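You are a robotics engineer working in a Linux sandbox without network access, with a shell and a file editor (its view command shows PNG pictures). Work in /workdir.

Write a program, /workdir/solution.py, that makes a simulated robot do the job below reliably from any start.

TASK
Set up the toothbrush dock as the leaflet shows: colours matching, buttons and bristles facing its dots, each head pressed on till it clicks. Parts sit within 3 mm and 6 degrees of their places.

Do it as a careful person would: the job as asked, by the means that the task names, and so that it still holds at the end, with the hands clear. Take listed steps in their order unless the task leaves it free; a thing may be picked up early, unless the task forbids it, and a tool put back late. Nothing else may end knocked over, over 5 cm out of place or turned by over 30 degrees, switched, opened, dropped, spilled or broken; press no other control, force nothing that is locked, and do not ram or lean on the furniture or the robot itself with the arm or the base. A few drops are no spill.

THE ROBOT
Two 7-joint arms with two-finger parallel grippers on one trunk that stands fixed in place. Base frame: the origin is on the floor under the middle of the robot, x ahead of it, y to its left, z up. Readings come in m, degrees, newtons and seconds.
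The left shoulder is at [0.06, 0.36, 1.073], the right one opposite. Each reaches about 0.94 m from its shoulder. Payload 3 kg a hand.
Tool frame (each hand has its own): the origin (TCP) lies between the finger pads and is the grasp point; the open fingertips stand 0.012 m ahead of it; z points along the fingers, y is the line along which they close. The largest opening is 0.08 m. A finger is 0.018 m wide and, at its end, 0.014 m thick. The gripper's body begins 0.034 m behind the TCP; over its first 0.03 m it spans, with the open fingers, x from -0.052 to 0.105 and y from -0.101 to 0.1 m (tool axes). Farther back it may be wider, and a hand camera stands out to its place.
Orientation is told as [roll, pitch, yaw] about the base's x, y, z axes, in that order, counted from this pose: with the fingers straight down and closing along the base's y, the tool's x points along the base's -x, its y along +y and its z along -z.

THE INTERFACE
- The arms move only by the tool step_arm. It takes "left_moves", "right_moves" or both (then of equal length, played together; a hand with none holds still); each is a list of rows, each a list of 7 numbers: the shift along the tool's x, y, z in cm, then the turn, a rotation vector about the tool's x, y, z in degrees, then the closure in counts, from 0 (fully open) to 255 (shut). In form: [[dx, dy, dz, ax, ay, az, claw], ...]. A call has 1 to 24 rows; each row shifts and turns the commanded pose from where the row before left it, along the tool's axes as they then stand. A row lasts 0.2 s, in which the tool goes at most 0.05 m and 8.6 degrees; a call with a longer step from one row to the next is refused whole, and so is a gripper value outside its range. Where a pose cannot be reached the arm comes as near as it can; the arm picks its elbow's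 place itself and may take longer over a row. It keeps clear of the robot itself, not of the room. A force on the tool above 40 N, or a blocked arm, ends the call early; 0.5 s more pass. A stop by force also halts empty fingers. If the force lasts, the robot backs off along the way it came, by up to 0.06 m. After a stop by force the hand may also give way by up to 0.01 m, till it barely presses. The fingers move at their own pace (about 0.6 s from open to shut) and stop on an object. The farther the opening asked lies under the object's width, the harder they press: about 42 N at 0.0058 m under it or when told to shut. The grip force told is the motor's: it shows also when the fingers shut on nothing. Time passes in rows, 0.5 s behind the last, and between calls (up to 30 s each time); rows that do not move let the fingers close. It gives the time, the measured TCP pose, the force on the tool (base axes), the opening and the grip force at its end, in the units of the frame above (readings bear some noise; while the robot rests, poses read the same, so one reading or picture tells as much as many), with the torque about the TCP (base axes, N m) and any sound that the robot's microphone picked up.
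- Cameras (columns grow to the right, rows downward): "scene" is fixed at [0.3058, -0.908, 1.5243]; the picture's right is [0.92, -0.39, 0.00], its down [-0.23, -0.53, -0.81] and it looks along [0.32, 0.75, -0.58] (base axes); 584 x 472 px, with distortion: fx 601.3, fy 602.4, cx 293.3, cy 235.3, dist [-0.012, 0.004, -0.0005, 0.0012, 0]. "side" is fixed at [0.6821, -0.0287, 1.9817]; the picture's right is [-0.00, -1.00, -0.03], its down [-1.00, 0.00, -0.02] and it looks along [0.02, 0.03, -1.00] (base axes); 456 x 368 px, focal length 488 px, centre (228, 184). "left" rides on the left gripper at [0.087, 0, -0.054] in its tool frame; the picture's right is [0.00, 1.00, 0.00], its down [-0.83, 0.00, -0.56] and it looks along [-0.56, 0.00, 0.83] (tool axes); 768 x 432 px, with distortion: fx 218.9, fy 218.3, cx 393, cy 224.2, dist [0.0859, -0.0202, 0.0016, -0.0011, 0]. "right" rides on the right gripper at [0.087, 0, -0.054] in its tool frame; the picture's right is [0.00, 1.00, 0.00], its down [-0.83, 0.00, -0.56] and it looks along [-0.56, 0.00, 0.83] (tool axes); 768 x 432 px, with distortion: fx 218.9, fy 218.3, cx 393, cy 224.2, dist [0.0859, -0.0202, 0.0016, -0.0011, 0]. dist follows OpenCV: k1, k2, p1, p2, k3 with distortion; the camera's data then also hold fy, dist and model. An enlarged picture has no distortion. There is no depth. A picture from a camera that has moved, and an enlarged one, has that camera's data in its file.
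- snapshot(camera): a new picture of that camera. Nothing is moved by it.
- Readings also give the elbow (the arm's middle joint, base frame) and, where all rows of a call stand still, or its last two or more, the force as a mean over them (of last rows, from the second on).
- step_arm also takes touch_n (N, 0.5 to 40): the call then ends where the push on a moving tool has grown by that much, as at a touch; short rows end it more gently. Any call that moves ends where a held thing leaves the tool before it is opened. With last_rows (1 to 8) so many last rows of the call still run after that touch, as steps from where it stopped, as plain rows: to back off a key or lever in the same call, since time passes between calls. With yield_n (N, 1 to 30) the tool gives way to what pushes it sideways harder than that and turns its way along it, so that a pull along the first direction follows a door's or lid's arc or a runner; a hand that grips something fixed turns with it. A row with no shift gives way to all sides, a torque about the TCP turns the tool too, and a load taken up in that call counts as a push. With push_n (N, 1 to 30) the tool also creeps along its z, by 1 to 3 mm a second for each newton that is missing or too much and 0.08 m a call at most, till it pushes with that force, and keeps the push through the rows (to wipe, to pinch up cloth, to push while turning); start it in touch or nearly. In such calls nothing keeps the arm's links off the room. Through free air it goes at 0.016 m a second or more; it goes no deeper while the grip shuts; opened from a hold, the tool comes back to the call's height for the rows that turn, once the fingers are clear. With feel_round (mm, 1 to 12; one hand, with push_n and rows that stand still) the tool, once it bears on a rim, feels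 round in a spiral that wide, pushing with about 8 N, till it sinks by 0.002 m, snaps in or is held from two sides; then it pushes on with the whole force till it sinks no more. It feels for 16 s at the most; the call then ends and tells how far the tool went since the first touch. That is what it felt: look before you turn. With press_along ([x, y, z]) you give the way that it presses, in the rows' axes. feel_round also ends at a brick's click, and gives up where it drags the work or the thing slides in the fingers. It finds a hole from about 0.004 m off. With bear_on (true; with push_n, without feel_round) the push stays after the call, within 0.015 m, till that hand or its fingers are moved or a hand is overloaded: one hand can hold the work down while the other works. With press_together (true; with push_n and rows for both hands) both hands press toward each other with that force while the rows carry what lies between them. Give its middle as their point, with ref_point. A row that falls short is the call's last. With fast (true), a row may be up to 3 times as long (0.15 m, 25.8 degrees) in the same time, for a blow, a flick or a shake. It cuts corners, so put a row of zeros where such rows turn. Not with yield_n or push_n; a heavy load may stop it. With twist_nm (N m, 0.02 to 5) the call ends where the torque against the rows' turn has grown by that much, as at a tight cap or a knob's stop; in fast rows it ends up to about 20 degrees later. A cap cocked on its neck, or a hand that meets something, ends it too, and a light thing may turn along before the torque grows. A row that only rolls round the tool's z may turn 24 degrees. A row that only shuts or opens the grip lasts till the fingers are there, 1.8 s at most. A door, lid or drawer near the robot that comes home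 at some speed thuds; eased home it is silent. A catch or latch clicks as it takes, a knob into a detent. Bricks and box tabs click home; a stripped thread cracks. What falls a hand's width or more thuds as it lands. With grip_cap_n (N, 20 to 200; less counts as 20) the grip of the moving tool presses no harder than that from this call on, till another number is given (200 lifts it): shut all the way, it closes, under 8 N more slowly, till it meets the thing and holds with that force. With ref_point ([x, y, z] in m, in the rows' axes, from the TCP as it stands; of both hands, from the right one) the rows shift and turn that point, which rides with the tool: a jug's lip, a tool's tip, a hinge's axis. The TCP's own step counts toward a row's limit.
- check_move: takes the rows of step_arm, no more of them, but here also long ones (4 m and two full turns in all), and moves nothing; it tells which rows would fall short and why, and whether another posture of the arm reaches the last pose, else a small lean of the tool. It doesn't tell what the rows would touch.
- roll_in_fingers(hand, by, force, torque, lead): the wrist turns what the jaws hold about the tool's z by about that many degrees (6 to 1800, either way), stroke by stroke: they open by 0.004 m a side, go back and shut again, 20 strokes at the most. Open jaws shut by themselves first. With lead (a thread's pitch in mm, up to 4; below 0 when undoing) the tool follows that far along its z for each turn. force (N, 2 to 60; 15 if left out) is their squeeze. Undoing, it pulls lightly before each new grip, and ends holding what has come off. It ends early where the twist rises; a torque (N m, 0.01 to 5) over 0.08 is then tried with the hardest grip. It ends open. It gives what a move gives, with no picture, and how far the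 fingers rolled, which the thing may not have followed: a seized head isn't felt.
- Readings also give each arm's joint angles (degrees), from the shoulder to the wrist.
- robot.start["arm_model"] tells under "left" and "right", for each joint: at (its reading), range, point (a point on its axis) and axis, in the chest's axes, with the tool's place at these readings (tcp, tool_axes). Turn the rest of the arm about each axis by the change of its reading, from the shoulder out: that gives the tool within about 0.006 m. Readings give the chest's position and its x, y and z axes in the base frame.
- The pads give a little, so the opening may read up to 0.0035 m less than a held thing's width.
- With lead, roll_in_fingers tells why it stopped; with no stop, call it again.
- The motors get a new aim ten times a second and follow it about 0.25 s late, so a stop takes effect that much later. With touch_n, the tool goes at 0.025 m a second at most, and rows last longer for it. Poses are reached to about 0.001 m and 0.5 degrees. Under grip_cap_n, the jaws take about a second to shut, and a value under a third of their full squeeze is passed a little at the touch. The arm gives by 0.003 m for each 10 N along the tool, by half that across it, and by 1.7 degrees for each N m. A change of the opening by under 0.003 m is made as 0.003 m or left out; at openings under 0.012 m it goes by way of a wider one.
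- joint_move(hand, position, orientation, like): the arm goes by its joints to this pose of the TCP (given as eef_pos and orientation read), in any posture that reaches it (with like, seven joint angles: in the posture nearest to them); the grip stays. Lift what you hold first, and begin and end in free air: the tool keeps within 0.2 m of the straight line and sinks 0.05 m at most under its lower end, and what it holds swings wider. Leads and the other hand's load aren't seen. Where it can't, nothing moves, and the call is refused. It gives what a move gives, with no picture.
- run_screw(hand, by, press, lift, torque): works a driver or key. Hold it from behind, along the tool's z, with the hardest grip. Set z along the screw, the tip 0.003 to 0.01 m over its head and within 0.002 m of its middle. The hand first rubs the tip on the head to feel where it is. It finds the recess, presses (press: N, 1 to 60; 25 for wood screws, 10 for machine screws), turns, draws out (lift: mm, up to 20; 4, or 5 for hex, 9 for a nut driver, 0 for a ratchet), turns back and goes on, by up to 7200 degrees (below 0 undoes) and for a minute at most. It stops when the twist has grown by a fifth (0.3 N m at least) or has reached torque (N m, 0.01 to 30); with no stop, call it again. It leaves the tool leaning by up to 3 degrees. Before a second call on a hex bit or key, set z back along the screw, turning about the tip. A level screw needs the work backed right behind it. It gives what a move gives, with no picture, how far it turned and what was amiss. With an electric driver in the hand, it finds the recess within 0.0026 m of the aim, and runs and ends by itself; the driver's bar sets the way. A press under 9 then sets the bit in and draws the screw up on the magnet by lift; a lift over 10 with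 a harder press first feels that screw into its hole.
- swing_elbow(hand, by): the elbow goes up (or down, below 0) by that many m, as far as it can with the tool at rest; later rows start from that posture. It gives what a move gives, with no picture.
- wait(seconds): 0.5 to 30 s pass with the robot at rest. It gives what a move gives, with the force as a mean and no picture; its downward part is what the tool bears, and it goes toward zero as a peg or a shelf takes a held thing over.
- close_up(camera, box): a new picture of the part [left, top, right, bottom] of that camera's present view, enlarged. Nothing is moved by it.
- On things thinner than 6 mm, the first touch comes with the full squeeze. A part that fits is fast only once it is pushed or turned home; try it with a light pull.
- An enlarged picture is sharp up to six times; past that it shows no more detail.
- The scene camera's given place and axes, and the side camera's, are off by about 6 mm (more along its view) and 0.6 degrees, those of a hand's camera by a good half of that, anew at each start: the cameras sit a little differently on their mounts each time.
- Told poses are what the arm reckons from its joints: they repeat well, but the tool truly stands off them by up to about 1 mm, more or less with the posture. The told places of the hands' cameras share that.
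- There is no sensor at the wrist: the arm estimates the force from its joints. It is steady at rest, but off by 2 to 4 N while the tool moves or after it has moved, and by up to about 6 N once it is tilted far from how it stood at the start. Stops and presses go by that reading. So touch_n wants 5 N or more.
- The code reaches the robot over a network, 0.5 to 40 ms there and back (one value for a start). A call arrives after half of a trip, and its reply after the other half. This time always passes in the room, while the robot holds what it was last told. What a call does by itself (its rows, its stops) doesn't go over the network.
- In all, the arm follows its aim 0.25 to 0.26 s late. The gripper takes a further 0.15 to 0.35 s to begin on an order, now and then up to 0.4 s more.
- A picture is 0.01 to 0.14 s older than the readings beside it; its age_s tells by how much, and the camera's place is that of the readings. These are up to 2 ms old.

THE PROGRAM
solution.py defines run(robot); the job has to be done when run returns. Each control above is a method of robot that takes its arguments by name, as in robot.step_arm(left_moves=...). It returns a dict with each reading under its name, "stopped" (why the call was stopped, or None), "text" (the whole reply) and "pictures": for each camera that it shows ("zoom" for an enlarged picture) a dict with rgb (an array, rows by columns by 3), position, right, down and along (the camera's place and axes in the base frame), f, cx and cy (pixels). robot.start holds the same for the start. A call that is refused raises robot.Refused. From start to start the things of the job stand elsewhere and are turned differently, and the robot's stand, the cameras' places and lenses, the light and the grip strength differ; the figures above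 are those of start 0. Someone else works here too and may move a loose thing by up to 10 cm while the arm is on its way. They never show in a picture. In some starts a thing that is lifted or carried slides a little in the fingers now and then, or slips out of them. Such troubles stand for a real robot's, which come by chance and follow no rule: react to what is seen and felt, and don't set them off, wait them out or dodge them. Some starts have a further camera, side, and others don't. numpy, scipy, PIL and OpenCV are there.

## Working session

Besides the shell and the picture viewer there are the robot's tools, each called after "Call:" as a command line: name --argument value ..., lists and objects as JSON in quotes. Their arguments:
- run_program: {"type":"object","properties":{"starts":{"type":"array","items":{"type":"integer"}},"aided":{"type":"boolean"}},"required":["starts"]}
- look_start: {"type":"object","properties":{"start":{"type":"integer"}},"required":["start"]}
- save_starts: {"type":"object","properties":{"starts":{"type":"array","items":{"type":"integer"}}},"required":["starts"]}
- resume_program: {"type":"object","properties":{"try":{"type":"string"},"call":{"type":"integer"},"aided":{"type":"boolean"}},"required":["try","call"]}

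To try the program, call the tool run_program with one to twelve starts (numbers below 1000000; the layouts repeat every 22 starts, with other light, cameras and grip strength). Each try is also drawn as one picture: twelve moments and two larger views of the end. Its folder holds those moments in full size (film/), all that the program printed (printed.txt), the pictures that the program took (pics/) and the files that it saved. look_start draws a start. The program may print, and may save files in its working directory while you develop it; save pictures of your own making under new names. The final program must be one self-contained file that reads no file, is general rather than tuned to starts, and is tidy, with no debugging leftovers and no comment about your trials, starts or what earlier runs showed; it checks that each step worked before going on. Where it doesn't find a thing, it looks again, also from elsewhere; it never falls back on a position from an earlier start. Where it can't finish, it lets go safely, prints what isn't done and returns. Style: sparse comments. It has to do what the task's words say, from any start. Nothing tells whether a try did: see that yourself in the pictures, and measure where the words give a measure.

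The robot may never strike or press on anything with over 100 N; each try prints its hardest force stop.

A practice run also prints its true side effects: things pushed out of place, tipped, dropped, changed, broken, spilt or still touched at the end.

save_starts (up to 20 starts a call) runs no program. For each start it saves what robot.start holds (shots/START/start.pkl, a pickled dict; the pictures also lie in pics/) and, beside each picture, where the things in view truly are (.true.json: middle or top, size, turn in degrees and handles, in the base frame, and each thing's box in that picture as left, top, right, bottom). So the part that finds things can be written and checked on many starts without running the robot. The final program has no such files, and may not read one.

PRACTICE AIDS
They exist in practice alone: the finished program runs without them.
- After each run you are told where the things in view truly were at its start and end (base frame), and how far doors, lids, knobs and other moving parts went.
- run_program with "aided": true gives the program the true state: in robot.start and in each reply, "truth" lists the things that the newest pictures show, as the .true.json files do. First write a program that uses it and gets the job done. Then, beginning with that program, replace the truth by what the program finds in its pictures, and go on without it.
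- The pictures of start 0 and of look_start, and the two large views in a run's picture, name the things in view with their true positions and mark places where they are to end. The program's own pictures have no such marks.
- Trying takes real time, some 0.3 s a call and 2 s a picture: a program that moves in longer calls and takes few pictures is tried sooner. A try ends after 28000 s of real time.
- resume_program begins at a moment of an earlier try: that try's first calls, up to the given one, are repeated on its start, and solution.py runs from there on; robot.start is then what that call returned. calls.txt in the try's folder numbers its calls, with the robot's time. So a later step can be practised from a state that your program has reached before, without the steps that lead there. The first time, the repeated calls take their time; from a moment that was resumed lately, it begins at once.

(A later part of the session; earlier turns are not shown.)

```bash
cd /workdir && cat src/e_plan.py src/d_scene.py
```

```text
# Height of the grip on the part's axis, width there, and opening for the approach, in millimetres.
GRIPS = {"dock": (-1, 27, 34), "handle": (116, 22, 34), "ring": (4, 20, 31),
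         "head": (71, 11.5, 25), "timer": (80, 25.5, 38)}
LYING_GRIPS = {"handle": [(98, 24, 38), (108, 23, 37), (70, 26, 40), (35, 26, 40)], "ring": [(4, 20, 31)],
               "head": [(48, 7, 24), (8, 15.5, 29)], "timer": [(60, 25, 38), (78, 25.5, 38), (35, 25, 38)]}
TILTS = {"dock": (12,), "handle": (12, 25), "ring": (12, 24), "head": (12, 25), "timer": (15, 28, 40)}
Grasp = collections.namedtuple("Grasp", "cost hand width opening")
Choice = collections.namedtuple("Choice", "cost arm start grasp goal")


def box_gaps(boxes, points):
    """The distance from each box to the nearest of the points."""
    beyond = (np.maximum(np.maximum(low - points, points - high), 0) for low, high in boxes.transpose(0, 2, 1))
    return np.sqrt([np.einsum("ni,ni->n", b, b).min(initial=1) for b in beyond])


def spun(T, by=10):
    return [T @ pose(axes=turn(Z, spin)) for spin in range(0, 360, by)]


class Space:
    """The room that the known things leave free."""
    CELL, MARGIN = 4 * MM, 28 * MM

    def __init__(self, scene, without=()):
        self.scene = scene
        self.points = np.vstack([np.empty((0, 3))] + [apply(T, shape.cloud) for shape, T in scene.things(without)])
        self.tree = cKDTree(self.points)
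        heights = np.full((250, 500), scene.table + TRAY_FLOOR)
        np.maximum.at(heights, self.cells(self.points), self.points[:, 2])
        self.heights = cv2.dilate(heights, cv2.getStructuringElement(cv2.MORPH_ELLIPSE, (9, 9)))

    def cells(self, points):
        return tuple(np.clip((points[:, :2] - (0.3, -1)) / self.CELL, 0, (249, 499)).astype(int).T)

    def safe_height(self, T, body):
        """The least height of a hand so placed at which the body's points clear all things."""
        points = apply(T, body)
        return T[2, 3] + (self.heights[self.cells(points)] - points[:, 2]).max() + self.MARGIN

    def above(self, T, body):
        return raised(T, max(self.safe_height(T, body) - T[2, 3], 0))

    def route(self, arm, goal):
        """Hand poses that rise, cross and sink, no higher than the things on the way ask for."""
        line, body = [arm.aim] + arm.between(arm.aim, goal, 0.025, 7), arm.body
        needed = maximum_filter1d([self.safe_height(T, body) for T in line], 3)
        needed = np.maximum(needed, [T[2, 3] for T in line])
        if arm.load is None and np.linalg.norm(goal[:2, 3] - arm.aim[:2, 3]) > 0.04:
            needed = np.maximum(needed, self.scene.table + 0.19)
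        heights = np.minimum(np.maximum.accumulate(needed), np.maximum.accumulate(needed[::-1])[::-1])
        crossing = [raised(T, z - T[2, 3]) for T, z in zip(line, heights)]
        return crossing[:1] + crossing + crossing[-1:] + [goal]

    def crowding(self, T, width, opening):
        """A cost for how near the hand comes to things while it opens or shuts here."""
        boxes = hand_boxes(opening)
        lowest = T[2, 3] + (boxes * T[2, :3, None]).min(2).sum(1) - self.scene.floor(T[:3, 3])
        if lowest[:6].min() < 0.3 * MM or lowest[6:].min() < 8 * MM:
            return np.inf
        boxes[:3, 1, 0], boxes[3:6, 1, 1] = width / 2, -width / 2
        gaps = box_gaps(boxes, apply(inverse(T), self.points[self.tree.query_ball_point(apply(T, -0.1 * Z), 0.2)]))
        least = min(gaps[:6].min(), gaps[6:].min() - 3 * MM)
        return shortfall(least, 10 * MM, 5 * MM) if least > MM else np.inf

    def blocks_view(self, T, place):
        eye = apply(T, CAMERA_PLACE)
        ray = place + np.outer(np.arange(0.012, np.linalg.norm(eye - place), 0.003), unit(eye - place))
        return self.tree.query(ray, distance_upper_bound=0.004)[0].min(initial=1) < 0.004

    def costs(self, arms, part, poses, grasp, loaded):
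        """For each arm and each pose of the part, the cost of holding it there with this grasp."""
        hands = np.array(poses) @ grasp.hand
        found = np.array([arm.strain(hands) for arm in arms])
        body = np.vstack([HAND.cloud, apply(inverse(grasp.hand), part.shape.cloud)])
        for i in np.flatnonzero(np.isfinite(found).any(0)):
            found[:, i] += self.crowding(hands[i], grasp.width, grasp.opening)
            if np.isfinite(found[:, i]).any():
                over = self.above(hands[i], body)
                eye = hands[i] if loaded else raised(hands[i], 0.05)
                found[:, i] += 1.5 * self.blocks_view(eye, apply(poses[i], part.shape.middle * [1, 1, not loaded]))
                for k, arm in enumerate(arms):
                    room = self.tree.query(arm.forearm(hands[i]), distance_upper_bound=0.1)[0].min()
                    found[k, i] += arm.strain(over) + (shortfall(room, 0.09, 0.02) if room > 0.068 else np.inf)
        return found


def upright_ways(part):
    """Cost, pose in the part's frame, width and opening of each grasp on a standing part."""
    height, width, opening = np.array(GRIPS[part.kind]) * MM
    places = [(0, side * HOLE_PITCH / 2, height) for side in (1, -1)] if part.kind == "dock" else [height * Z]
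    headings = {"handle": range(0, 360, 10), "head": (0, 180), "dock": (0, 180)}.get(part.kind, [180])
    tilts = [0] + [sign * tilt for tilt in TILTS[part.kind] for sign in (1, -1)]
    asides = (0, 4, -4) if part.kind == "ring" else [0]
    for place, heading, tilt, aside in itertools.product(places, headings, tilts, asides):
        cost = 0.15 * abs(aside) + (tilt / (13 if part.kind in ("ring", "dock") else 22)) ** 2
        if part.kind in ("handle", "head"):
            # The camera should see the button or the bristles.
            cost += min(excess(abs(heading - 180), 35, 22), 2.5 if part.kind == "handle" else 1)
        yield cost, pose(place, hand_axes(heading, tilt)) @ pose(aside * MM * X), width, opening


def lying_ways(part):
    down = bearing(-part.pose[2, :3])
    for rank, (height, width, opening) in enumerate(np.array(LYING_GRIPS[part.kind]) * MM):
        for (flip, sign), tilt in itertools.product(((0, 1), (180, -1)), (45, 52, 60, 75, 90, 105, 120)):
            hand = pose(height * Z, hand_axes(down + flip, sign * tilt))
            if box_gaps(PALM * MM, apply(inverse(hand), part.shape.cloud)).min() > 3 * MM:
                yield 0.4 * rank, hand, width, opening


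def grasps(part, floor):
    """The ways to hold the part with the fingertips clear of what it rests on, cheapest first."""
    bottom, found = max(part.points[:, 2].min(), floor), []
    for cost, hand, width, opening in upright_ways(part) if part.upright else lying_ways(part):
        hand = part.pose @ hand
        lift = max(bottom + 1.5 * MM - apply(hand, np.array([(9, 0, 12), (-9, 0, 12)]) * MM)[:, 2].min(), 0)
        found.append(Grasp(cost + 100 * lift, inverse(part.pose) @ raised(hand, lift), width, opening))
    if part.kind != "dock":
        found += [grasp._replace(cost=grasp.cost + 1.5, opening=grasp.width + 5.5 * MM) for grasp in found]
    return sorted(found, key=lambda grasp: grasp.cost)


def choose(scene, arms, part, goals, without=()):
    """The best arm, grasp and goal for taking the part to one of the goals, or None."""
    if not goals:
        return None
    starts = spun(part.pose) if part.kind in ("ring", "timer") and part.upright else [part.pose]
    here, there = (Space(scene, [part, *without, *scene.hosts(T)]) for T in (part.pose, goals[0]))
    best = Choice(np.inf, None, None, None, None)
    for grasp in grasps(part, scene.floor(part.middle)):
        if grasp.cost >= best.cost:
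            break
        taking = here.costs(arms, part, starts, grasp, False)
        if taking.min() + grasp.cost >= best.cost:
            continue
        putting = there.costs(arms, part, goals, grasp, True)
        takes, puts = np.array(starts) @ grasp.hand, np.array(goals) @ grasp.hand
        taking += [3 * sum(near(T, bad, 0.008, 25) for bad in part.failed_grasps) for T in takes]
        for arm, take, put in zip(arms, taking, putting):
            twists = arm.twist(takes)[0]
            detour = np.abs(twists - arm.twist(arm.aim)[0]) / 300 + np.linalg.norm(part.middle - arm.aim[:3, 3])
            total = grasp.cost + (take + detour)[:, None] + put + np.abs(twists[:, None] - arm.twist(puts)[0]) / 500
            i, k = np.unravel_index(total.argmin(), total.shape)
            if total[i, k] < best.cost:
                best = Choice(total[i, k], arm, starts[i], grasp, goals[k])
    return best if best.arm else None


def free_spots(scene, arms, part):
    """Roomy spots of the table or the trays, best first."""
    right, left = (T[1, 3] for T in scene.trays)
    xs, ys = np.arange(scene.front + 0.05, 0.84, 0.015), np.arange(right - 0.12, left + 0.12, 0.015)
    spots = np.array(box(xs, ys, [scene.table + 0.1]))
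    others = np.vstack([p.points for p in [scene.dock, *scene.parts] if p.pose is not None and p is not part])
    room = cKDTree(Space(scene, [part]).points[:, :2]).query(spots[:, :2])[0]
    cost = np.where(room > 0.022, shortfall(room, 0.04, 0.012), np.inf)
    cost += shortfall(cKDTree(others[:, :2]).query(spots[:, :2])[0], 0.12, 0.035)
    cost += shortfall(spots[:, 0], scene.front + 0.09, 0.03) + 3 * np.linalg.norm(spots - part.middle, axis=1)
    for arm in arms:
        strain = arm.strain(np.array([pose(spot, hand_axes(-45 * arm.side)) for spot in spots]))
        cost += strain if arm.load else np.minimum(strain, 2)
    while np.isfinite(cost.min()):
        spot = spots[cost.argmin()]
        yield np.array([*spot[:2], scene.floor(spot)])
        cost[np.linalg.norm(spots - spot, axis=1) < 0.06] = np.inf


def standing_places(scene, arms, part):
    return [T for spot in itertools.islice(free_spots(scene, arms, part), 6) for T in spun(pose(spot), 20)]


def lying_places(scene, arms, part, axes):
    """Poses in which the part would lie free, turned about the vertical from these axes."""
    around, found = cKDTree(Space(scene, [part]).points[:, :2]), []
    for spot, heading in itertools.product(itertools.islice(free_spots(scene, arms, part), 10), range(0, 360, 30)):
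        T = pose(spot, turn(Z, heading) @ axes) @ pose(-part.shape.middle)
        points = apply(T, part.shape.cloud)
        if around.query(points[:, :2])[0].min() > 0.01 and points[:, 0].min() > scene.front + 0.03:
            found.append(raised(T, spot[2] - points[:, 2].min()))
    return found


def handy_places(scene, arms, part, goals):
    """Places to lay a lying part from which it could be taken to one of the goals."""
    def handy(T):
        laid = copy.copy(part)
        laid.pose = T
        return choose(scene, arms, laid, goals, [part])

    return list(itertools.islice(filter(handy, lying_places(scene, arms, part, part.pose[:3, :3])), 12))


def dock_places(scene, arms):
    """Poses, best first, in which the dock stands free with its holes in easy reach of both arms."""
    z, reach = scene.table + DOCK_HEIGHT, pose((0, 0, 0.19), hand_axes(180))
    poses = np.array([pose((x, y, z), turn(Z, heading)) for x in np.arange(scene.front + 0.06, 0.76, 0.01)
                      for y in np.arange(-0.2, 0.2, 0.01) for heading in range(-45, 46, 15)])
    cost = sum(np.minimum(arm.strain(poses @ pose((0, y * HOLE_PITCH, 0)) @ reach), 6) for arm in arms for y in (-2, 1))
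    outline = np.array(slab(42, 125, 16, (0, 0)))[::4] * MM + 6 * MM * X
    outline = np.vstack([outline, np.array(box((-36, 48), range(-100, 101, 20), [0])) * MM])
    points = (outline @ poses[:, :3, :3].transpose(0, 2, 1) + poses[:, None, :3, 3])[..., :2]
    room = cKDTree(Space(scene, [scene.dock]).points[:, :2]).query(points, distance_upper_bound=0.06)[0].min(1)
    inside = points[..., 0].min(1) - scene.front
    cost += shortfall(room, 0.04, 0.02) + shortfall(inside, 0.07, 0.035) + np.abs(poses[:, 1, 0]) / 2
    usable = (room > 0.011) & (inside > 0.015)
    return [poses[i] for i in np.argsort(cost) if usable[i] and scene.tray_at(poses[i, :3, 3]) is None][:20]


Hue = collections.namedtuple("Hue", "middle width saturation")
HUES = {"blue": Hue(223, 19, 0.33), "pink": Hue(344, 19, 0.13),
        "green": Hue(108, 38, 0.18), "orange": Hue(20, 19, 0.36)}
OWN_HUES = {"head": Hue(198, 19, 0.35), "timer": Hue(45, 19, 0.25)}
BLOB_AREAS = {"handle": (500, 5000), "ring": (70, 700), "head": (15, 250), "timer": (250, 1200)}
STANDING = {"handle": (0.2, 0.01), "ring": (0.3, 0.01), "head": (0.6, 12), "timer": (0.2, 0.01)}
SEAT_HEIGHTS = {"ring": 118 * MM, "head": 126 * MM}
PERCHES = {"ring": (0, 8 * MM), "head": (0, 15 * MM)}


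class Part:
    def __init__(self, kind, colour=None):
        self.kind, self.colour, self.shape = kind, colour, SHAPES[kind]
        self.hue = OWN_HUES.get(kind) or HUES.get(colour)
        self.pose = self.hole = None
        self.front_known = kind != "handle"
        self.not_at, self.failed_grasps = [], []

    def __str__(self):
        return f"{self.colour} {self.kind}" if self.colour else self.kind

    @property
    def points(self):
        return apply(self.pose, self.shape.cloud)

    @property
    def middle(self):
        return apply(self.pose, self.shape.middle)

    @property
    def upright(self):
        return self.pose[2, 2] > 0.9

    def adopt(self, fit):
        stayed = self.pose is not None and near(self.pose, fit.pose, 0.005, 10)
        self.pose, self.front_known = fit.pose, fit.front_known or (stayed and self.front_known)


def face_button(part, T, views):
    """The pose spun so that x points at the button, or None if no view shows it."""
    spins = np.radians(np.arange(0, 360, 2))
    spots = np.array([(0, 0), (3, 0), (-3, 0), (0, 3), (0, -3), (0, 9), (0, -9), (8.5, 3), (-8.5, 3)])
    around = spins[:, None] + spots[:, 0] / 13
    points = apply(T, np.dstack([13 * np.cos(around), 13 * np.sin(around), 79.6 + spots[:, 1] + 0 * around]) * MM)
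    outward = unit(points[:, 0] - apply(T, 79.6 * MM * Z))
    total, count = np.zeros(len(spins)), np.full(len(spins), 0.05)
    for view in views:
        eye = view.camera[:3, 3]
        toward = unit(eye - points[:, 0] - np.outer((eye - points[:, 0]) @ T[:3, 2], T[:3, 2]))
        weight = np.clip((toward * outward).sum(1) - 0.3, 0, 1) * view.shows(points[:, 0])
        tint = view.pick(view.tint(part.hue), view.project(points))
        total += weight * (np.sort(tint[:, 5:])[:, 1:].mean(1) - tint[:, :5].mean(1))
        count += weight
    contrast = gaussian_filter1d(total / count, 3, mode="wrap")
    peaks = np.flatnonzero((contrast > 0.3) & (contrast == maximum_filter1d(contrast, 15, mode="wrap")))
    guesses = [T @ pose(axes=turn(Z, 2 * peak)) for peak in peaks]
    fits = [Fit(BUTTON, S, views, (0.01, 0.01, 1, 0.01, 0.01, 6), screens=[(BODY, S)]) for S in guesses]
    best = max(fits, key=lambda fit: fit.support, default=None)
    return best.start @ pose(axes=turn(Z, best.step[5])) if best and best.support > 0.62 else None


def with_front(part, fit):
    """Notes whether the fit tells the part's front, which for a handle takes its button."""
    facing = face_button(part, fit.pose, fit.views) if part.kind == "handle" and fit.quality > 0.3 else None
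    if facing is not None:
        fit.start = fit.start @ inverse(fit.pose) @ facing
    fit.front_known = part.kind != "handle" or facing is not None
    return fit


class Scene:
    """What is known of the table and of the things on it."""

    def __init__(self):
        self.table, self.front = 0.74, 0.0
        self.dock, self.colours = Part("dock"), []
        self.trays, self.fittings, self.fixtures = [], [], []
        self.parts = [Part(kind, colour) for kind in ("handle", "ring") for colour in HUES]
        self.parts += [Part("head") for _ in HUES] + [Part("timer")]

    def tray_at(self, place):
        return next((i for i, T in enumerate(self.trays) if (np.abs(apply(inverse(T), place)[:2]) < TRAY_HALF).all()), None)

    def floor(self, place):
        return self.table + TRAY_FLOOR * (self.tray_at(place) is not None)

    def rest_height(self, place):
        on_dock = (np.abs(apply(inverse(self.dock.pose), place) - DOCK.middle) < DOCK.high - DOCK.middle)[:2].all()
        return self.dock.pose[2, 3] if on_dock else self.floor(place)

    def things(self, without=()):
        """Shapes and poses of all that may be in the way."""
        found = [(TRAY_WALLS, T) for T in self.trays] + self.fixtures
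        found += [(shape, self.trays[i] @ local) for shape, i, local in self.fittings]
        return found + [(p.shape, p.pose) for p in [self.dock, *self.parts] if p.pose is not None and p not in without]

    def screens(self, part, T):
        return [(shape, S) for shape, S in self.things([part])
                if shape not in (TRAY_WALLS, PEG, LEAFLET) and gap(S, T)[0] < 0.3]

    def occupant(self, kind, hole):
        return next((p for p in self.parts if p.kind == kind and p.hole == hole), None)

    def hosts(self, T):
        """The handle, if any, on which a part with this pose sits."""
        return [p for p in self.parts if p.kind == "handle" and p.hole is not None
                and np.linalg.norm(p.pose[:2, 3] - T[:2, 3]) < 0.012]

    def seat(self, kind, hole):
        T = self.dock.pose @ pose((0, (hole - 2) * HOLE_PITCH, -HOLE_DEPTH))
        if kind in SEAT_HEIGHTS:
            T[:3, 3] = apply(self.occupant("handle", hole).pose, SEAT_HEIGHTS[kind] * Z)
        return T

    def move_dock(self, T):
        for part in self.parts:
            if part.hole is not None:
                part.pose = T @ inverse(self.dock.pose) @ part.pose
        self.dock.pose = T

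    def fit_dock(self, T, views, shift):
        screens = self.screens(self.dock, T) if self.dock.pose is not None and near(T, self.dock.pose, 0.01, 10) else ()
        return Fit(DOCK_FACE, T, views, (shift, shift, 0.01, 0.01, 0.01, shift / 2), screens=screens)

    def fit(self, part, T, views, shift=3.0, rise=1.0, lean=0.0):
        """Fits a part that rests about there."""
        if T[2, 2] > 0.9:
            above = T[2, 3] - self.rest_height(T[:3, 3])
            if not lean and -4 * MM < above < (1 if part.kind == "head" else 3) * MM:
                T, rise = raised(T, -above), rise if part.kind == "head" else 0.25
            tilt, spin = STANDING[part.kind]
            frame, spread = T, (shift, shift, rise, max(tilt, lean), max(tilt, lean), spin)
        else:
            level = unit(np.cross(Z, T[:3, 2]))
            frame = pose(apply(T, part.shape.middle), np.c_[level, np.cross(T[:3, 2], level), T[:3, 2]])
            spread = (shift, max(rise, 2), 1.5 * shift, max(lean, 3), 1.5 * shift, 15 if part.kind == "head" else 0.01)
        return with_front(part, Fit(part.shape, T, views, spread, part.hue, frame, self.screens(part, T)))

    def guesses(self, part, view, lying):
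        """Resting poses that would put the part's colour where the view has a blob of it."""
        shape, eye = part.shape, view.camera[:3, 3]
        mask = cv2.morphologyEx(np.uint8(view.tint(part.hue) > 0.5), cv2.MORPH_CLOSE, np.ones((3, 3)))
        _, _, stats, centres = cv2.connectedComponentsWithStats(mask)
        spins = range(0, 360, 30) if part.kind == "head" else [180]
        rests = [turn(Z, spin) for spin in spins]
        if lying:
            rests = [turn(Z, way) @ turn(Y, 90) @ turn(Z, spin) for way in range(0, 360, 15)
                     for spin in ((90, 180, 270) if part.kind == "head" else [0])]
        coloured = shape.tint[shape.tint[:, 2] > 0.07, :3] if part.kind == "timer" else shape.tint[:, :3]
        centre, (least, most) = coloured.mean(0), BLOB_AREAS[part.kind]
        for area, pixel in zip(stats[1:, 4], centres[1:]):
            group = []
            for R in rests if area > 8 else ():
                above = R[2] @ centre - (shape.cloud @ R[2]).min()
                place = view.at_height(pixel, self.table + above)
                place = view.at_height(pixel, self.rest_height(place) + above)
                size = area * ((place - eye) @ view.camera[:3, 2] / view.focal / MM) ** 2
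                if not (least < size < most and self.front < place[0] < 0.95 and abs(place[1]) < 0.75):
                    break
                group.append(pose(place - R @ centre, R))
            if group:
                yield group

    def promise(self, part, T, views):
        sightings = [Sighting(view, part.shape, T, T, ()) for view in views]
        return sum(s.scores(np.zeros((1, 6)), part.hue, 4 if s.scale > 2 else 2)[0] for s in sightings if s.count >= 12)

    def spot(self, part, views, lying):
        """Fits of the things like the part that the views show."""
        fits = []
        for view in views:
            for group in self.guesses(part, view, lying):
                middle = apply(group[0], part.shape.middle)
                if any(f.quality > 0.62 and np.linalg.norm(f.middle - middle) < 0.02 for f in fits):
                    continue
                showing = best_views(views, middle) or [view]
                if len(group) > 1:
                    group = sorted(group, key=lambda T: -self.promise(part, T, showing))[:3]
                fits += [self.fit(part, T, showing, 2 + 40 * part.shape.size, 1.5) for T in group]
        return fits

    def find(self, wanted, views, least):
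        """Gives each of these like parts its own place, or none."""
        part, others = wanted[0], [p for p in self.parts if p.kind == wanted[0].kind and p not in wanted]
        earlier, doubts = [p.pose for p in wanted], [place for p in wanted for place in p.not_at]
        expected = [(T, 0.03) for T in earlier if T is not None]
        expected += [(raised(self.seat(part.kind, hole), up), -0.15)
                     for hole, up in itertools.product(range(4), PERCHES.get(part.kind, ()))
                     if self.occupant("handle", hole) and not self.occupant(part.kind, hole)]
        for p in wanted:
            p.pose = None

        def worth(fit, bonus):
            misses = sum(np.linalg.norm(fit.middle - place) < 0.01 for place in doubts)
            return fit.quality + bonus + 0.04 * fit.front_known - 0.18 * min(misses, 2)

        fits = [(self.fit(part, T, best_views(views, apply(T, part.shape.middle)), 2), bonus) for T, bonus in expected]
        for lying in (False, True):
            fits += [(fit, 0) for fit in self.spot(part, views, lying)]
            taken, chosen = [p.middle for p in others if p.pose is not None], []
            for fit, bonus in sorted(fits, key=lambda entry: -worth(*entry)):
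                if len(chosen) < len(wanted) and worth(fit, bonus) > least and all(
                        np.linalg.norm(fit.middle - place) > 0.016 for place in taken):
                    taken.append(fit.middle)
                    chosen.append((fit, worth(fit, bonus)))
            if len(chosen) == len(wanted) and chosen[-1][1] > 0.65:
                break
        for p, T, (fit, _) in zip(wanted, earlier, chosen):
            p.pose = T
            p.adopt(fit)

    def read_parts(self, views, least, skip=()):
        loose = [p for p in self.parts if p.hole is None and p not in skip]
        for _, group in itertools.groupby(loose, str):
            self.find(list(group), views, least)
        if not self.fittings:
            self.note_fittings()

    def note_fittings(self):
        """The trays have a cup or a stand under each upright part, and pegs in front of the heads."""
        standing = [(p, self.tray_at(p.middle)) for p in self.parts if p.pose is not None and p.kind != "ring" and p.upright]
        standing = [(p, i) for p, i in standing if i is not None]
        for p, i in standing:
            foot = pose([*p.pose[:2, 3], self.table + TRAY_FLOOR])
            self.fittings.append((PEG if p.kind == "head" else CUP, i, inverse(self.trays[i]) @ foot))
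        for i in {i for p, i in standing if p.kind == "head"}:
            self.fittings += [(PEG, i, pose((-0.06, y, TRAY_FLOOR))) for y in (-0.072, -0.024, 0.024, 0.072)]

    def read_dock(self, views):
        places = Plan(views, self.table + DOCK_HEIGHT).search(DOCK, 0, range(0, 360, 3))
        guesses = [T for _, T in itertools.islice(places, 4)] + ([] if self.dock.pose is None else [self.dock.pose])
        fits = [self.fit_dock(T, best_views(views, T[:3, 3]), 3) for T in guesses]
        dots = [self.read_dots(fit.pose, views) for fit in fits]
        best = int(np.argmax([fit.support + sureness for fit, (sureness, _) in zip(fits, dots)]))
        if dots[best][0] < 0.4:
            raise Trouble("the dock is not in sight")
        self.move_dock(fits[best].pose)
        self.colours = self.colours or dots[best][1]

    def read_dots(self, T, views):
        """How clearly the four dots show on a dock with this pose, and their colours."""
        seen = np.zeros((4, len(HUES)))
        for hole, view in itertools.product(range(4), views):
            points = apply(T, np.array(turned((0, 2.5), sides=8)) * MM + (DOT_AHEAD, (hole - 2) * HOLE_PITCH, 0))
            if view.shows(points).all():
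                seen[hole] = np.maximum(seen[hole], [view.pick(view.tint(h), view.project(points)).mean() for h in HUES.values()])
        order = max(itertools.permutations(range(4)), key=lambda order: seen[range(4), order].sum())
        return seen[range(4), order].mean(), [list(HUES)[i] for i in order]

    def read_table(self, views):
        trays = []
        for score, T in itertools.islice(Plan(views, self.table + 0.016).search(TRAY_RIM, 0.016, np.arange(-45, 45, 1.5)), 60):
            if len(trays) < 2 and score > 0.45 and all(gap(T, other)[0] > 0.2 for other in trays):
                trays.append(Fit(TRAY_RIM, T, views, (2, 2, 0.1, 0.01, 0.01, 1)).pose)
        if len(trays) < 2:
            raise Trouble("the trays are not in sight")
        self.trays = sorted(trays, key=lambda T: T[1, 3])
        if self.fixtures:
            return
        depths = np.concatenate([apply(T, TRAY_RIM.cloud)[:, 0] for T in trays] + [self.dock.points[:, 0]])
        self.fixtures = [(LEAFLET, pose((depths.max() + 0.005, np.mean([T[1, 3] for T in trays]), self.table)))]
        for score, T in itertools.islice(Plan(views, self.table + 0.09).search(TUB, 0.09, range(-20, 20, 2)), 60):
            if score > 0.6 and T[0, 3] > 0.8 and all(abs(T[1, 3] - tray[1, 3]) > 0.19 for tray in trays):
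                self.fixtures.append((TUB, T))
                break
        top = Plan(views, self.table)
        across = np.percentile(cv2.dilate(-top.edges[:, 200:650, 0], np.ones((5, 1))), 35, axis=1)
        xs = top.CORNER[0] + top.CELL * np.arange(len(across))
        edge = xs[(across > 0.4) & (xs < depths.min() + 0.01)]
        self.front = edge.max() - 2 * top.CELL if len(edge) else depths.min()

    def balance(self, arm, views):
        """Sets the camera's colour gains so that the table looks grey."""
        grid = np.array(box(np.arange(0.62, 0.85, 0.01), np.arange(-0.5, 0.5, 0.01), [self.table]))
        pixels = np.vstack([v.pick(v.rgb, v.project(grid[v.shows(grid)])) for v in views if v.arm is arm])
        low, high = np.percentile(pixels.sum(1), [50, 80])
        grey = pixels[(pixels.sum(1) >= low) & (pixels.sum(1) <= high)].mean(0)
        arm.gains = np.float32(grey.mean() / grey)
```

```bash
cd /workdir && cat src/b_shapes.py src/c_vision.py
```

```text
class Shape:
    """Convex solids, each given by its corners in millimetres. That share of the tinted ones shows their colour."""

    def __init__(self, spacing, plain=(), tinted=(), share=0.7, edges_within=None):
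        self.share, self.planes, lines, skin = share, [], [], []
        chance = np.random.default_rng(0)
        for index, corners in enumerate([*plain, *tinted]):
            hull = ConvexHull(np.asarray(corners, float) * MM)
            self.planes.append(np.unique(hull.equations.round(7), axis=0))
            for face, (triangle, neighbours) in enumerate(zip(hull.points[hull.simplices], hull.neighbors)):
                normal = hull.equations[face, :3]
                for k, other in enumerate(neighbours):
                    a, b, beyond = triangle[k - 1], triangle[k - 2], hull.equations[other, :3]
                    n = int(np.linalg.norm(b - a) / (spacing * MM) + chance.random())
                    if other > face and normal @ beyond < 0.99999:
                        lines += [np.r_[a + (b - a) * (i + 0.5) / n, unit(b - a), normal, beyond] for i in range(n)]
                area = np.linalg.norm(np.cross(triangle[1] - triangle[0], triangle[2] - triangle[0])) / 2
                n = int(area / (1.5 * spacing * MM) ** 2 + chance.random())
                skin += [np.r_[w @ triangle, normal, index >= len(plain)] for w in chance.dirichlet([1, 1, 1], n)]
        self.lines, self.skin = np.array(lines), np.array(skin)
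        self.tint = self.skin[self.skin[:, 6] > 0, :6]
        points = np.vstack([self.lines[:, :3], self.skin[:, :3]])
        self.cloud = points[np.unique(np.round(points / (1.2 * spacing * MM)), axis=0, return_index=True)[1]]
        self.low, self.high = points.min(0), points.max(0)
        self.middle, self.size = (self.low + self.high) / 2, np.linalg.norm(self.high - self.low)
        if edges_within:
            low, high = np.array(edges_within).T * MM
            self.lines = self.lines[((self.lines[:, :3] > low) & (self.lines[:, :3] < high)).all(1)]

    def hides(self, points, eye):
        hidden = np.zeros(len(points), bool)
        for planes in self.planes:
            start = points @ planes[:, :3].T + planes[:, 3] + 0.03 * MM
            slope = (eye - points) @ planes[:, :3].T
            crossing = -start / np.where(np.abs(slope) < 1e-12, 1e-12, slope)
            enters = np.where(slope < 0, crossing, 0).max(1).clip(0)
            hidden |= enters < np.where(slope >= 0, crossing, 1).min(1)
        return hidden

    def outline(self, eye):
        """Points and directions of the contours and creases that show from the eye."""
        ray = eye - self.lines[:, :3]
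        a, b = self.lines[:, 6:9], self.lines[:, 9:]
        front_a, front_b = (ray * a).sum(1) > 0, (ray * b).sum(1) > 0
        lines = self.lines[(front_a != front_b) | (front_a & ((a * b).sum(1) < 0.5))]
        return lines[~self.hides(lines[:, :3], eye), :6]

    def patches(self, eye):
        facing = self.tint[(unit(eye - self.tint[:, :3]) * self.tint[:, 3:]).sum(1) > 0.3, :3]
        return facing[~self.hides(facing, eye)]


def turned(*profile, at=(0, 0), sides=32):
    spokes = np.arange(sides) * 2 * np.pi / sides
    return [(at[0] + r * np.cos(a), at[1] + r * np.sin(a), z) for z, r in profile for a in spokes]


def box(xs, ys, zs):
    return list(itertools.product(xs, ys, zs))


def slab(half_x, half_y, radius, zs):
    return [p for x, y, _ in box((radius - half_x, half_x - radius), (radius - half_y, half_y - radius), (0,))
            for p in turned((zs[0], radius), (zs[1], radius), at=(x, y), sides=16)]


def plate(xs, *half_outline):
    return [(x, side * y, z) for x in xs for side in (1, -1) for y, z in half_outline]


HOLE_PITCH, HOLE_DEPTH, DOCK_HEIGHT, DOT_AHEAD = 48 * MM, 22 * MM, 30 * MM, 31 * MM
TRAY_FLOOR, TRAY_HALF = 6 * MM, np.array([135, 115]) * MM

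DOCK_MARKS = ([turned((-1, 13.55), (0.05, 13.55), at=(0, 48 * k)) for k in range(-2, 3)]
              + [turned((-1, 7.25), (0.05, 7.25), at=(31, 48 * k)) for k in range(-2, 2)])
DOCK = Shape(4, [[(x + 6, y, z) for x, y, z in slab(42, 125, 16, (-30, 0))], *DOCK_MARKS])
DOCK_FACE = Shape(3, [slab(60, 140, 5, (-2, 0)), *DOCK_MARKS], edges_within=[(-50, 50), (-120, 120), (-1, 1)])
TRAY_RIM = Shape(4, [slab(135, 115, 12, (14, 16))])
TRAY_WALLS = Shape(3, [box((-130, 130), (y - 2, y + 2), (0, 18)) for y in (-113, 113)]
                   + [box((x - 2, x + 2), (-110, 110), (0, 18)) for x in (-133, 133)])
TUB = Shape(6, [slab(150, 94, 20, (0, 90))], edges_within=[(-160, -80), (-100, 100), (80, 100)])
LEAFLET = Shape(12, [[(x + 0.45 * z, y, z) for x, y, z in box((0, 3), (-300, 300), (0, 290))]])
CUP = Shape(4, [turned((0, 17.5), (20, 17.5), sides=16)])
PEG = Shape(3, [turned((0, 5.5), (7, 5.5), sides=8)])

HANDLE_BODY = turned((0, 11.8), (1.5, 13), (74, 13), (100, 12), (118, 10.6))
BODY = Shape(6, [HANDLE_BODY])
BUTTON = Shape(0.6, [[(x, y, 79.6 + z) for y, z, _ in turned((0, 5.05), sides=24)
                      for x in (13 - 0.06 * z, np.sqrt((12.95 - z / 26) ** 2 - y * y))]])
SHAPES = {
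    "dock": DOCK,
    "handle": Shape(2, [turned((117, 6), (126, 6)), turned((125, 2), (146, 2), (147, 1.4), sides=16),
                        turned((28.9, 13.1), (30.1, 13.1))], [HANDLE_BODY]),
    "ring": Shape(0.8, [turned((-0.05, 7.25), (8.1, 7.25)), turned((0, 9.9), (8, 9.9))],
                  [turned((0, 9.9), (0.6, 10.5), (7.4, 10.5), (8, 9.9))]),
    "head": Shape(1.2, [turned((0, 7.9), (13.6, 7.7), (46, 3.2)), turned((38, 4.25), (63, 3.05)),
                        plate((-2.2, 2), (2, 60.1), (5.7, 66), (5.7, 80.9), (2.8, 85.5)),
                        plate((1, 11.2), (3.2, 65.4), (4.5, 66.7), (4.5, 81.5), (3.2, 82.8))],
                  [plate((1, 11.25), (4.55, 71.3), (4.55, 80.2))], 0.4),
    "timer": Shape(2, [turned((11, 12.5), (79, 12.5))],
                   [turned((0, 11.5), (1.5, 13), (12, 13)), turned((78, 13), (88.5, 13), (90, 11.5))], 0.4),
}
FINGER = np.array([[(-9, 9), (0, 14), (-7.5, 12)], [(-10, 10), (0, 20), (-20, -7.5)], [(-11, 11), (0, 26), (-34, -20)]])
PALM = np.array([[(-21, 21), (-103, 103), (-60, -34)], [(-25, 25), (-103, 103), (-114, -60)],
                 [(-56, -21), (-17, 17), (-84, -46)], [(76, 113), (-13, 13), (-85, -51)],
                 [(21, 85), (-13, 13), (-100, -74)], [(-45, 45), (-45, 95), (-260, -114)]])


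def hand_boxes(opening):
    """Boxes as (box, axis, low or high) in the tool's frame; the six finger boxes come first."""
    finger = FINGER * MM + np.array([0, opening / 2, 0])[:, None]
    other = finger.copy()
    other[:, 1] = -finger[:, 1, ::-1]
    return np.concatenate([finger, other, PALM * MM])


HAND = Shape(5, [box(*sides / MM) for sides in hand_boxes(0.038)])


class View:
    """An enlarged picture of a hand's camera, with the hand as it then stood."""

    def __init__(self, arm, picture):
        self.arm, self.opening = arm, arm.width
        self.rgb = picture["rgb"].astype(np.float32)
        self.focal, self.centre = picture["f"], np.array([picture["cx"], picture["cy"]])
        self.limit = np.array(self.rgb.shape[1::-1]) - 1
        self.told = told_camera(picture)
        self.hand = self.told @ inverse(arm.camera)
        self.maps = {}

    @property
    def camera(self):
        return self.told @ pose(self.arm.mount[:3], turn(self.arm.mount[3:], 1))

    def project(self, points):
        local = apply(inverse(self.camera), points)
        return local[..., :2] / np.maximum(local[..., 2:], 1e-3) * self.focal + self.centre

    def at_height(self, pixel, z):
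        camera = self.camera
        ray = camera[:3, :3] @ np.r_[(pixel - self.centre) / self.focal, 1]
        return camera[:3, 3] + ray * (z - camera[2, 3]) / min(ray[2], -1e-3)

    def shows(self, points):
        """Which points lie in the picture and not behind a finger."""
        pixels = self.project(points)
        if "free" not in self.maps:
            free = np.ones(self.rgb.shape[:2], np.uint8)
            for sides in hand_boxes(self.opening)[:6]:
                corners = self.project(apply(self.hand, box(*(sides + [-MM, MM]))))
                cv2.fillConvexPoly(free, cv2.convexHull(corners.astype(np.int32)), 0)
            self.maps["free"] = free
        return (pixels > 4).all(-1) & (pixels < self.limit - 4).all(-1) & (self.pick(self.maps["free"], pixels) > 0)

    def pick(self, image, pixels):
        cell = np.clip(pixels + 0.5, 0, self.limit).astype(int)
        return image[cell[..., 1], cell[..., 0]]

    def sample(self, pixels):
        return cv2.remap(self.rgb, pixels.astype(np.float32), None, cv2.INTER_LINEAR, borderMode=cv2.BORDER_REPLICATE)

    def edges(self, blur):
        if ("edges", blur) not in self.maps:
            if "edges" not in self.maps:
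                self.maps["edges"] = edge_map(self.rgb)
            self.maps["edges", blur] = cv2.GaussianBlur(self.maps["edges"], None, blur) * (1 + blur / 3)
        return self.maps["edges", blur]

    def tint(self, hue, blur=0):
        """How surely each pixel has the hue."""
        if ("tint", hue, blur) not in self.maps:
            if blur:
                found = cv2.GaussianBlur(self.tint(hue), None, blur)
            else:
                balanced = cv2.GaussianBlur(self.rgb, None, 0.7) * self.arm.gains
                h, s, v = cv2.split(cv2.cvtColor(balanced, cv2.COLOR_RGB2HSV))
                found = (np.clip((hue.width - np.abs(wrap(h - hue.middle))) / 6, 0, 1)
                         * np.clip(2.5 * s / hue.saturation - 2, 0, 1) * np.clip((s * v - 4) / 6, 0, 1))
            self.maps["tint", hue, blur] = found
        return self.maps["tint", hue, blur]


def best_views(views, place):
    showing = [view for view in views if view.shows(place[None])[0]]
    return sorted(showing, key=lambda view: np.linalg.norm(view.camera[:3, 3] - place) / view.focal)[:3]


def edge_map(rgb):
    """Edges as vectors at twice their normal's angle, of a length that levels off at 1."""
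    level = np.log(cv2.GaussianBlur(rgb, None, 0.9) + 25)
    gx, gy = (cv2.Sobel(level, -1, dx, 1 - dx, scale=1 / 8) for dx in (1, 0))
    xx, yy, xy = (gx * gx).sum(2), (gy * gy).sum(2), (gx * gy).sum(2)
    return np.dstack([xx - yy, 2 * xy]) / (xx + yy + 0.002)[..., None]


def doubled(normals):
    return np.c_[normals[:, 0] ** 2 - normals[:, 1] ** 2, 2 * normals[:, 0] * normals[:, 1]]


class Sighting:
    """What a view should show of a shape, and how that moves when the frame moves."""

    def __init__(self, view, shape, T, frame, screens):
        self.view, eye = view, view.camera[:3, 3]
        lines, patches = (f(apply(inverse(T), eye)) for f in (shape.outline, shape.patches))
        points = apply(T, np.vstack([lines[:, :3], patches]))
        seen = view.shows(points)
        for screen, S in screens:
            seen[seen] = ~screen.hides(apply(inverse(S), points[seen]), apply(inverse(S), eye))
        lines, points = lines[seen[:len(lines)]], points[seen]
        self.count, self.local, self.pixels = len(lines), lines[:, :3], view.project(points)
        along = unit(view.project(points[:self.count] + 1e-4 * lines[:, 3:] @ T[:3, :3].T) - self.pixels[:self.count])
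        self.normals = along[:, ::-1] * [-1, 1]
        moves = [*frame[:3, :3].T, *(np.radians(np.cross(axis, points - frame[:3, 3])) for axis in frame[:3, :3].T)]
        self.motion = np.stack([view.project(points + 1e-5 * m) - self.pixels for m in moves], -1) / 1e-5
        self.across = np.einsum("ni,nij->nj", self.normals, self.motion[:self.count])
        self.scale = view.focal * MM / np.linalg.norm(apply(T, shape.middle) - eye)

    def scores(self, steps, hue, blur):
        pixels = self.pixels + np.einsum("nij,sj->sni", self.motion, steps, optimize=True)
        score = (self.view.pick(self.view.edges(blur), pixels[:, :self.count]) * doubled(self.normals)).sum(2).mean(1)
        if hue is not None and len(self.pixels) > self.count:
            score += self.view.pick(self.view.tint(hue, blur), pixels[:, self.count:]).mean(1)
        return score

    def offsets(self, reach):
        """Pixels from each contour point to the best edge across it, and whether there is one."""
        s = np.arange(-np.ceil(reach) - 2, np.ceil(reach) + 2.1, 0.5)
        level = self.view.sample(self.pixels[:self.count, None] + s[:, None] * self.normals[:, None]) + 25
        level /= level.mean(1, keepdims=True)
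        slope = np.linalg.norm(gaussian_filter1d(level, 1.6, axis=1, order=1), axis=2) * 2
        a, b, c = slope[:, :-2], slope[:, 1:-1], slope[:, 2:]
        worth = np.where((b > a) & (b >= c) & (b > 0.02), np.sqrt(b), 0) * np.exp(-(s[1:-1] / reach) ** 2)
        best = np.arange(self.count), worth.argmax(1)
        fraction = (a - c)[best] / np.minimum((a - 2 * b + c)[best], -1e-9) / 4
        return s[1:-1][best[1]] + fraction, worth[best] > 0


def nudge(frame, step):
    return frame @ pose(step[:3], turn(step[3:], 1)) @ inverse(frame)


class Fit:
    """Lays a shape onto views. The spread (mm, degrees) is about the frame's axes."""

    def __init__(self, shape, T, views, spread, hue=None, frame=None, screens=()):
        self.shape, self.views, self.hue, self.screens = shape, views, hue, screens
        self.start, self.frame = T, T if frame is None else frame
        self.spread = np.array(spread, float) * [MM, MM, MM, 1, 1, 1]
        self.step = np.zeros(6)
        self.support = self.colour = 0.0
        self.front_known = True
        self.matches = []
        if self.search():
            self.refine()

    @property
    def pose(self):
        return nudge(self.frame, self.step) @ self.start

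    @property
    def middle(self):
        return apply(self.pose, self.shape.middle)

    @property
    def quality(self):
        return self.support * (1 if self.hue is None else min(1.0, 0.25 + self.colour / self.shape.share))

    def sightings(self):
        frame = nudge(self.frame, self.step) @ self.frame
        found = [Sighting(view, self.shape, self.pose, frame, self.screens) for view in self.views]
        return [s for s in found if s.count >= 12]

    def search(self):
        chance = np.random.default_rng(0)
        scatter = np.diag(self.spread)
        for _ in range(3):
            sightings = self.sightings()
            if not sightings:
                return False
            shift = np.zeros(6)
            for _ in range(2):
                steps = shift + np.vstack([np.zeros(6), chance.normal(size=(300, 6))]) @ scatter.T
                score = -0.01 * (((self.step + steps) / self.spread) ** 2).sum(1)
                for s in sightings:
                    blur = np.sqrt(((s.across @ scatter) ** 2).sum(1).mean()) / 4
                    score += s.scores(steps, self.hue, 2 ** int(np.clip(np.log2(blur + 1), 0, 4))) / len(sightings)
                best = steps[np.argsort(-score)[:20]]
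                shift = best[:5].mean(0)
                scatter = np.linalg.cholesky((best - shift).T @ (best - shift) / 20 + 0.15 * scatter @ scatter.T)
            self.step += shift
        return True

    def refine(self):
        for width in (0.8, 0.5, 0.3, 0.3):
            sightings = self.sightings()
            if not sightings:
                return
            reach = [max(width * s.scale, 4 * width) for s in sightings]
            found = [s.offsets(r) for s, r in zip(sightings, reach)]
            J = np.vstack([s.across / r for s, r in zip(sightings, reach)])
            wanted = np.concatenate([f[0] / r for f, r in zip(found, reach)])
            valid = np.concatenate([f[1] for f in found])
            shift, prior = np.zeros(6), np.diag(self.spread ** -2)
            for _ in range(4):
                weight = 0.5 * valid / (1 + (2 * (wanted - J @ shift)) ** 2) ** 2
                shift = np.linalg.solve((J.T * weight) @ J + prior, (J.T * weight) @ wanted - prior @ self.step)
            self.step += shift
        good = [ok & (np.abs(offset - s.across @ shift) < r) for s, r, (offset, ok) in zip(sightings, reach, found)]
        self.matches = [(s.view, s.local[g], (s.pixels[:s.count] + offset[:, None] * s.normals)[g], s.normals[g])
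                        for s, g, (offset, _) in zip(sightings, good, found)]
        aligned = [(s.view.pick(s.view.edges(1), s.pixels[:s.count]) * doubled(s.normals)).sum(1) > 0.1 for s in sightings]
        self.support = float((np.concatenate(good) & np.concatenate(aligned)).mean())
        if self.hue is not None:
            tint = np.concatenate([s.view.pick(s.view.tint(self.hue), s.pixels[s.count:]) for s in sightings])
            self.colour = float(tint.mean()) if len(tint) else self.shape.share


class Plan:
    """The edges of several views, laid out on a level plane over the work area."""
    CELL, CORNER, SIZE = 2 * MM, np.array([0.4, -0.85]), (750, 350)

    def __init__(self, views, z):
        self.z = z
        cells = np.stack(np.meshgrid(np.arange(self.SIZE[0]), np.arange(self.SIZE[1]))[::-1], -1)
        points = np.dstack([self.CORNER + self.CELL * cells, np.full(cells.shape[:2], z)])
        total, count = 0, 0
        for view in views:
            seen = cv2.erode(view.shows(points).astype(np.float32), np.ones((5, 5)))[..., None]
            total, count = total + seen * edge_map(view.sample(view.project(points))), count + seen
        self.edges = np.float32(total / np.maximum(count, 1))

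    def search(self, shape, height, headings):
        """Scores and poses of the places where the shape's edges at that height fit, best first."""
        lines = shape.outline(100 * Z)
        lines = lines[np.abs(lines[:, 2] - height) < MM]
        half = int(np.abs(np.hypot(lines[:, 0], lines[:, 1])).max() / self.CELL) + 2
        padded = cv2.copyMakeBorder(self.edges, half, half, half, half, cv2.BORDER_CONSTANT)
        best, facing = np.full(self.edges.shape[:2], -1.0), np.zeros(self.edges.shape[:2])
        for heading in headings:
            R = turn(Z, heading)
            cells = np.round(lines[:, :3] @ R.T / self.CELL).astype(int) + half
            template = np.zeros((2 * half + 1, 2 * half + 1, 2), np.float32)
            np.add.at(template, (cells[:, 0], cells[:, 1]), doubled((lines[:, 3:] @ R.T)[:, :2] * [-1, 1]) / len(lines))
            score = cv2.matchTemplate(padded, template, cv2.TM_CCORR)
            facing[score > best] = heading
            best = np.maximum(best, score)
        while True:
            cell = np.unravel_index(best.argmax(), best.shape)
            yield best[cell], pose([*(self.CORNER + self.CELL * np.array(cell)), self.z - height], turn(Z, facing[cell]))
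            cv2.circle(best, (int(cell[1]), int(cell[0])), 10, -1.0, -1)


def calibrate(arm, fits, dock):
    """Finds how the camera sits on the hand from views of the dock. Gives the dock's pose and the misfit in pixels."""
    matches = [match for fit in fits for match in fit.matches]
    spread = np.array([4 * MM] * 3 + [0.35] * 3)

    def placed(x):
        return dock @ pose(x[6:9] * MM, turn(Z, x[9]))

    def misses(x):
        arm.mount = x[:6] * spread
        return np.concatenate([x[:6]] + [((view.project(apply(placed(x), local)) - pixels) * normals).sum(1)
                                         for view, local, pixels, normals in matches])

    best = least_squares(misses, np.zeros(10), loss="soft_l1").x
    return placed(best), float(np.abs(misses(best)).mean())
```

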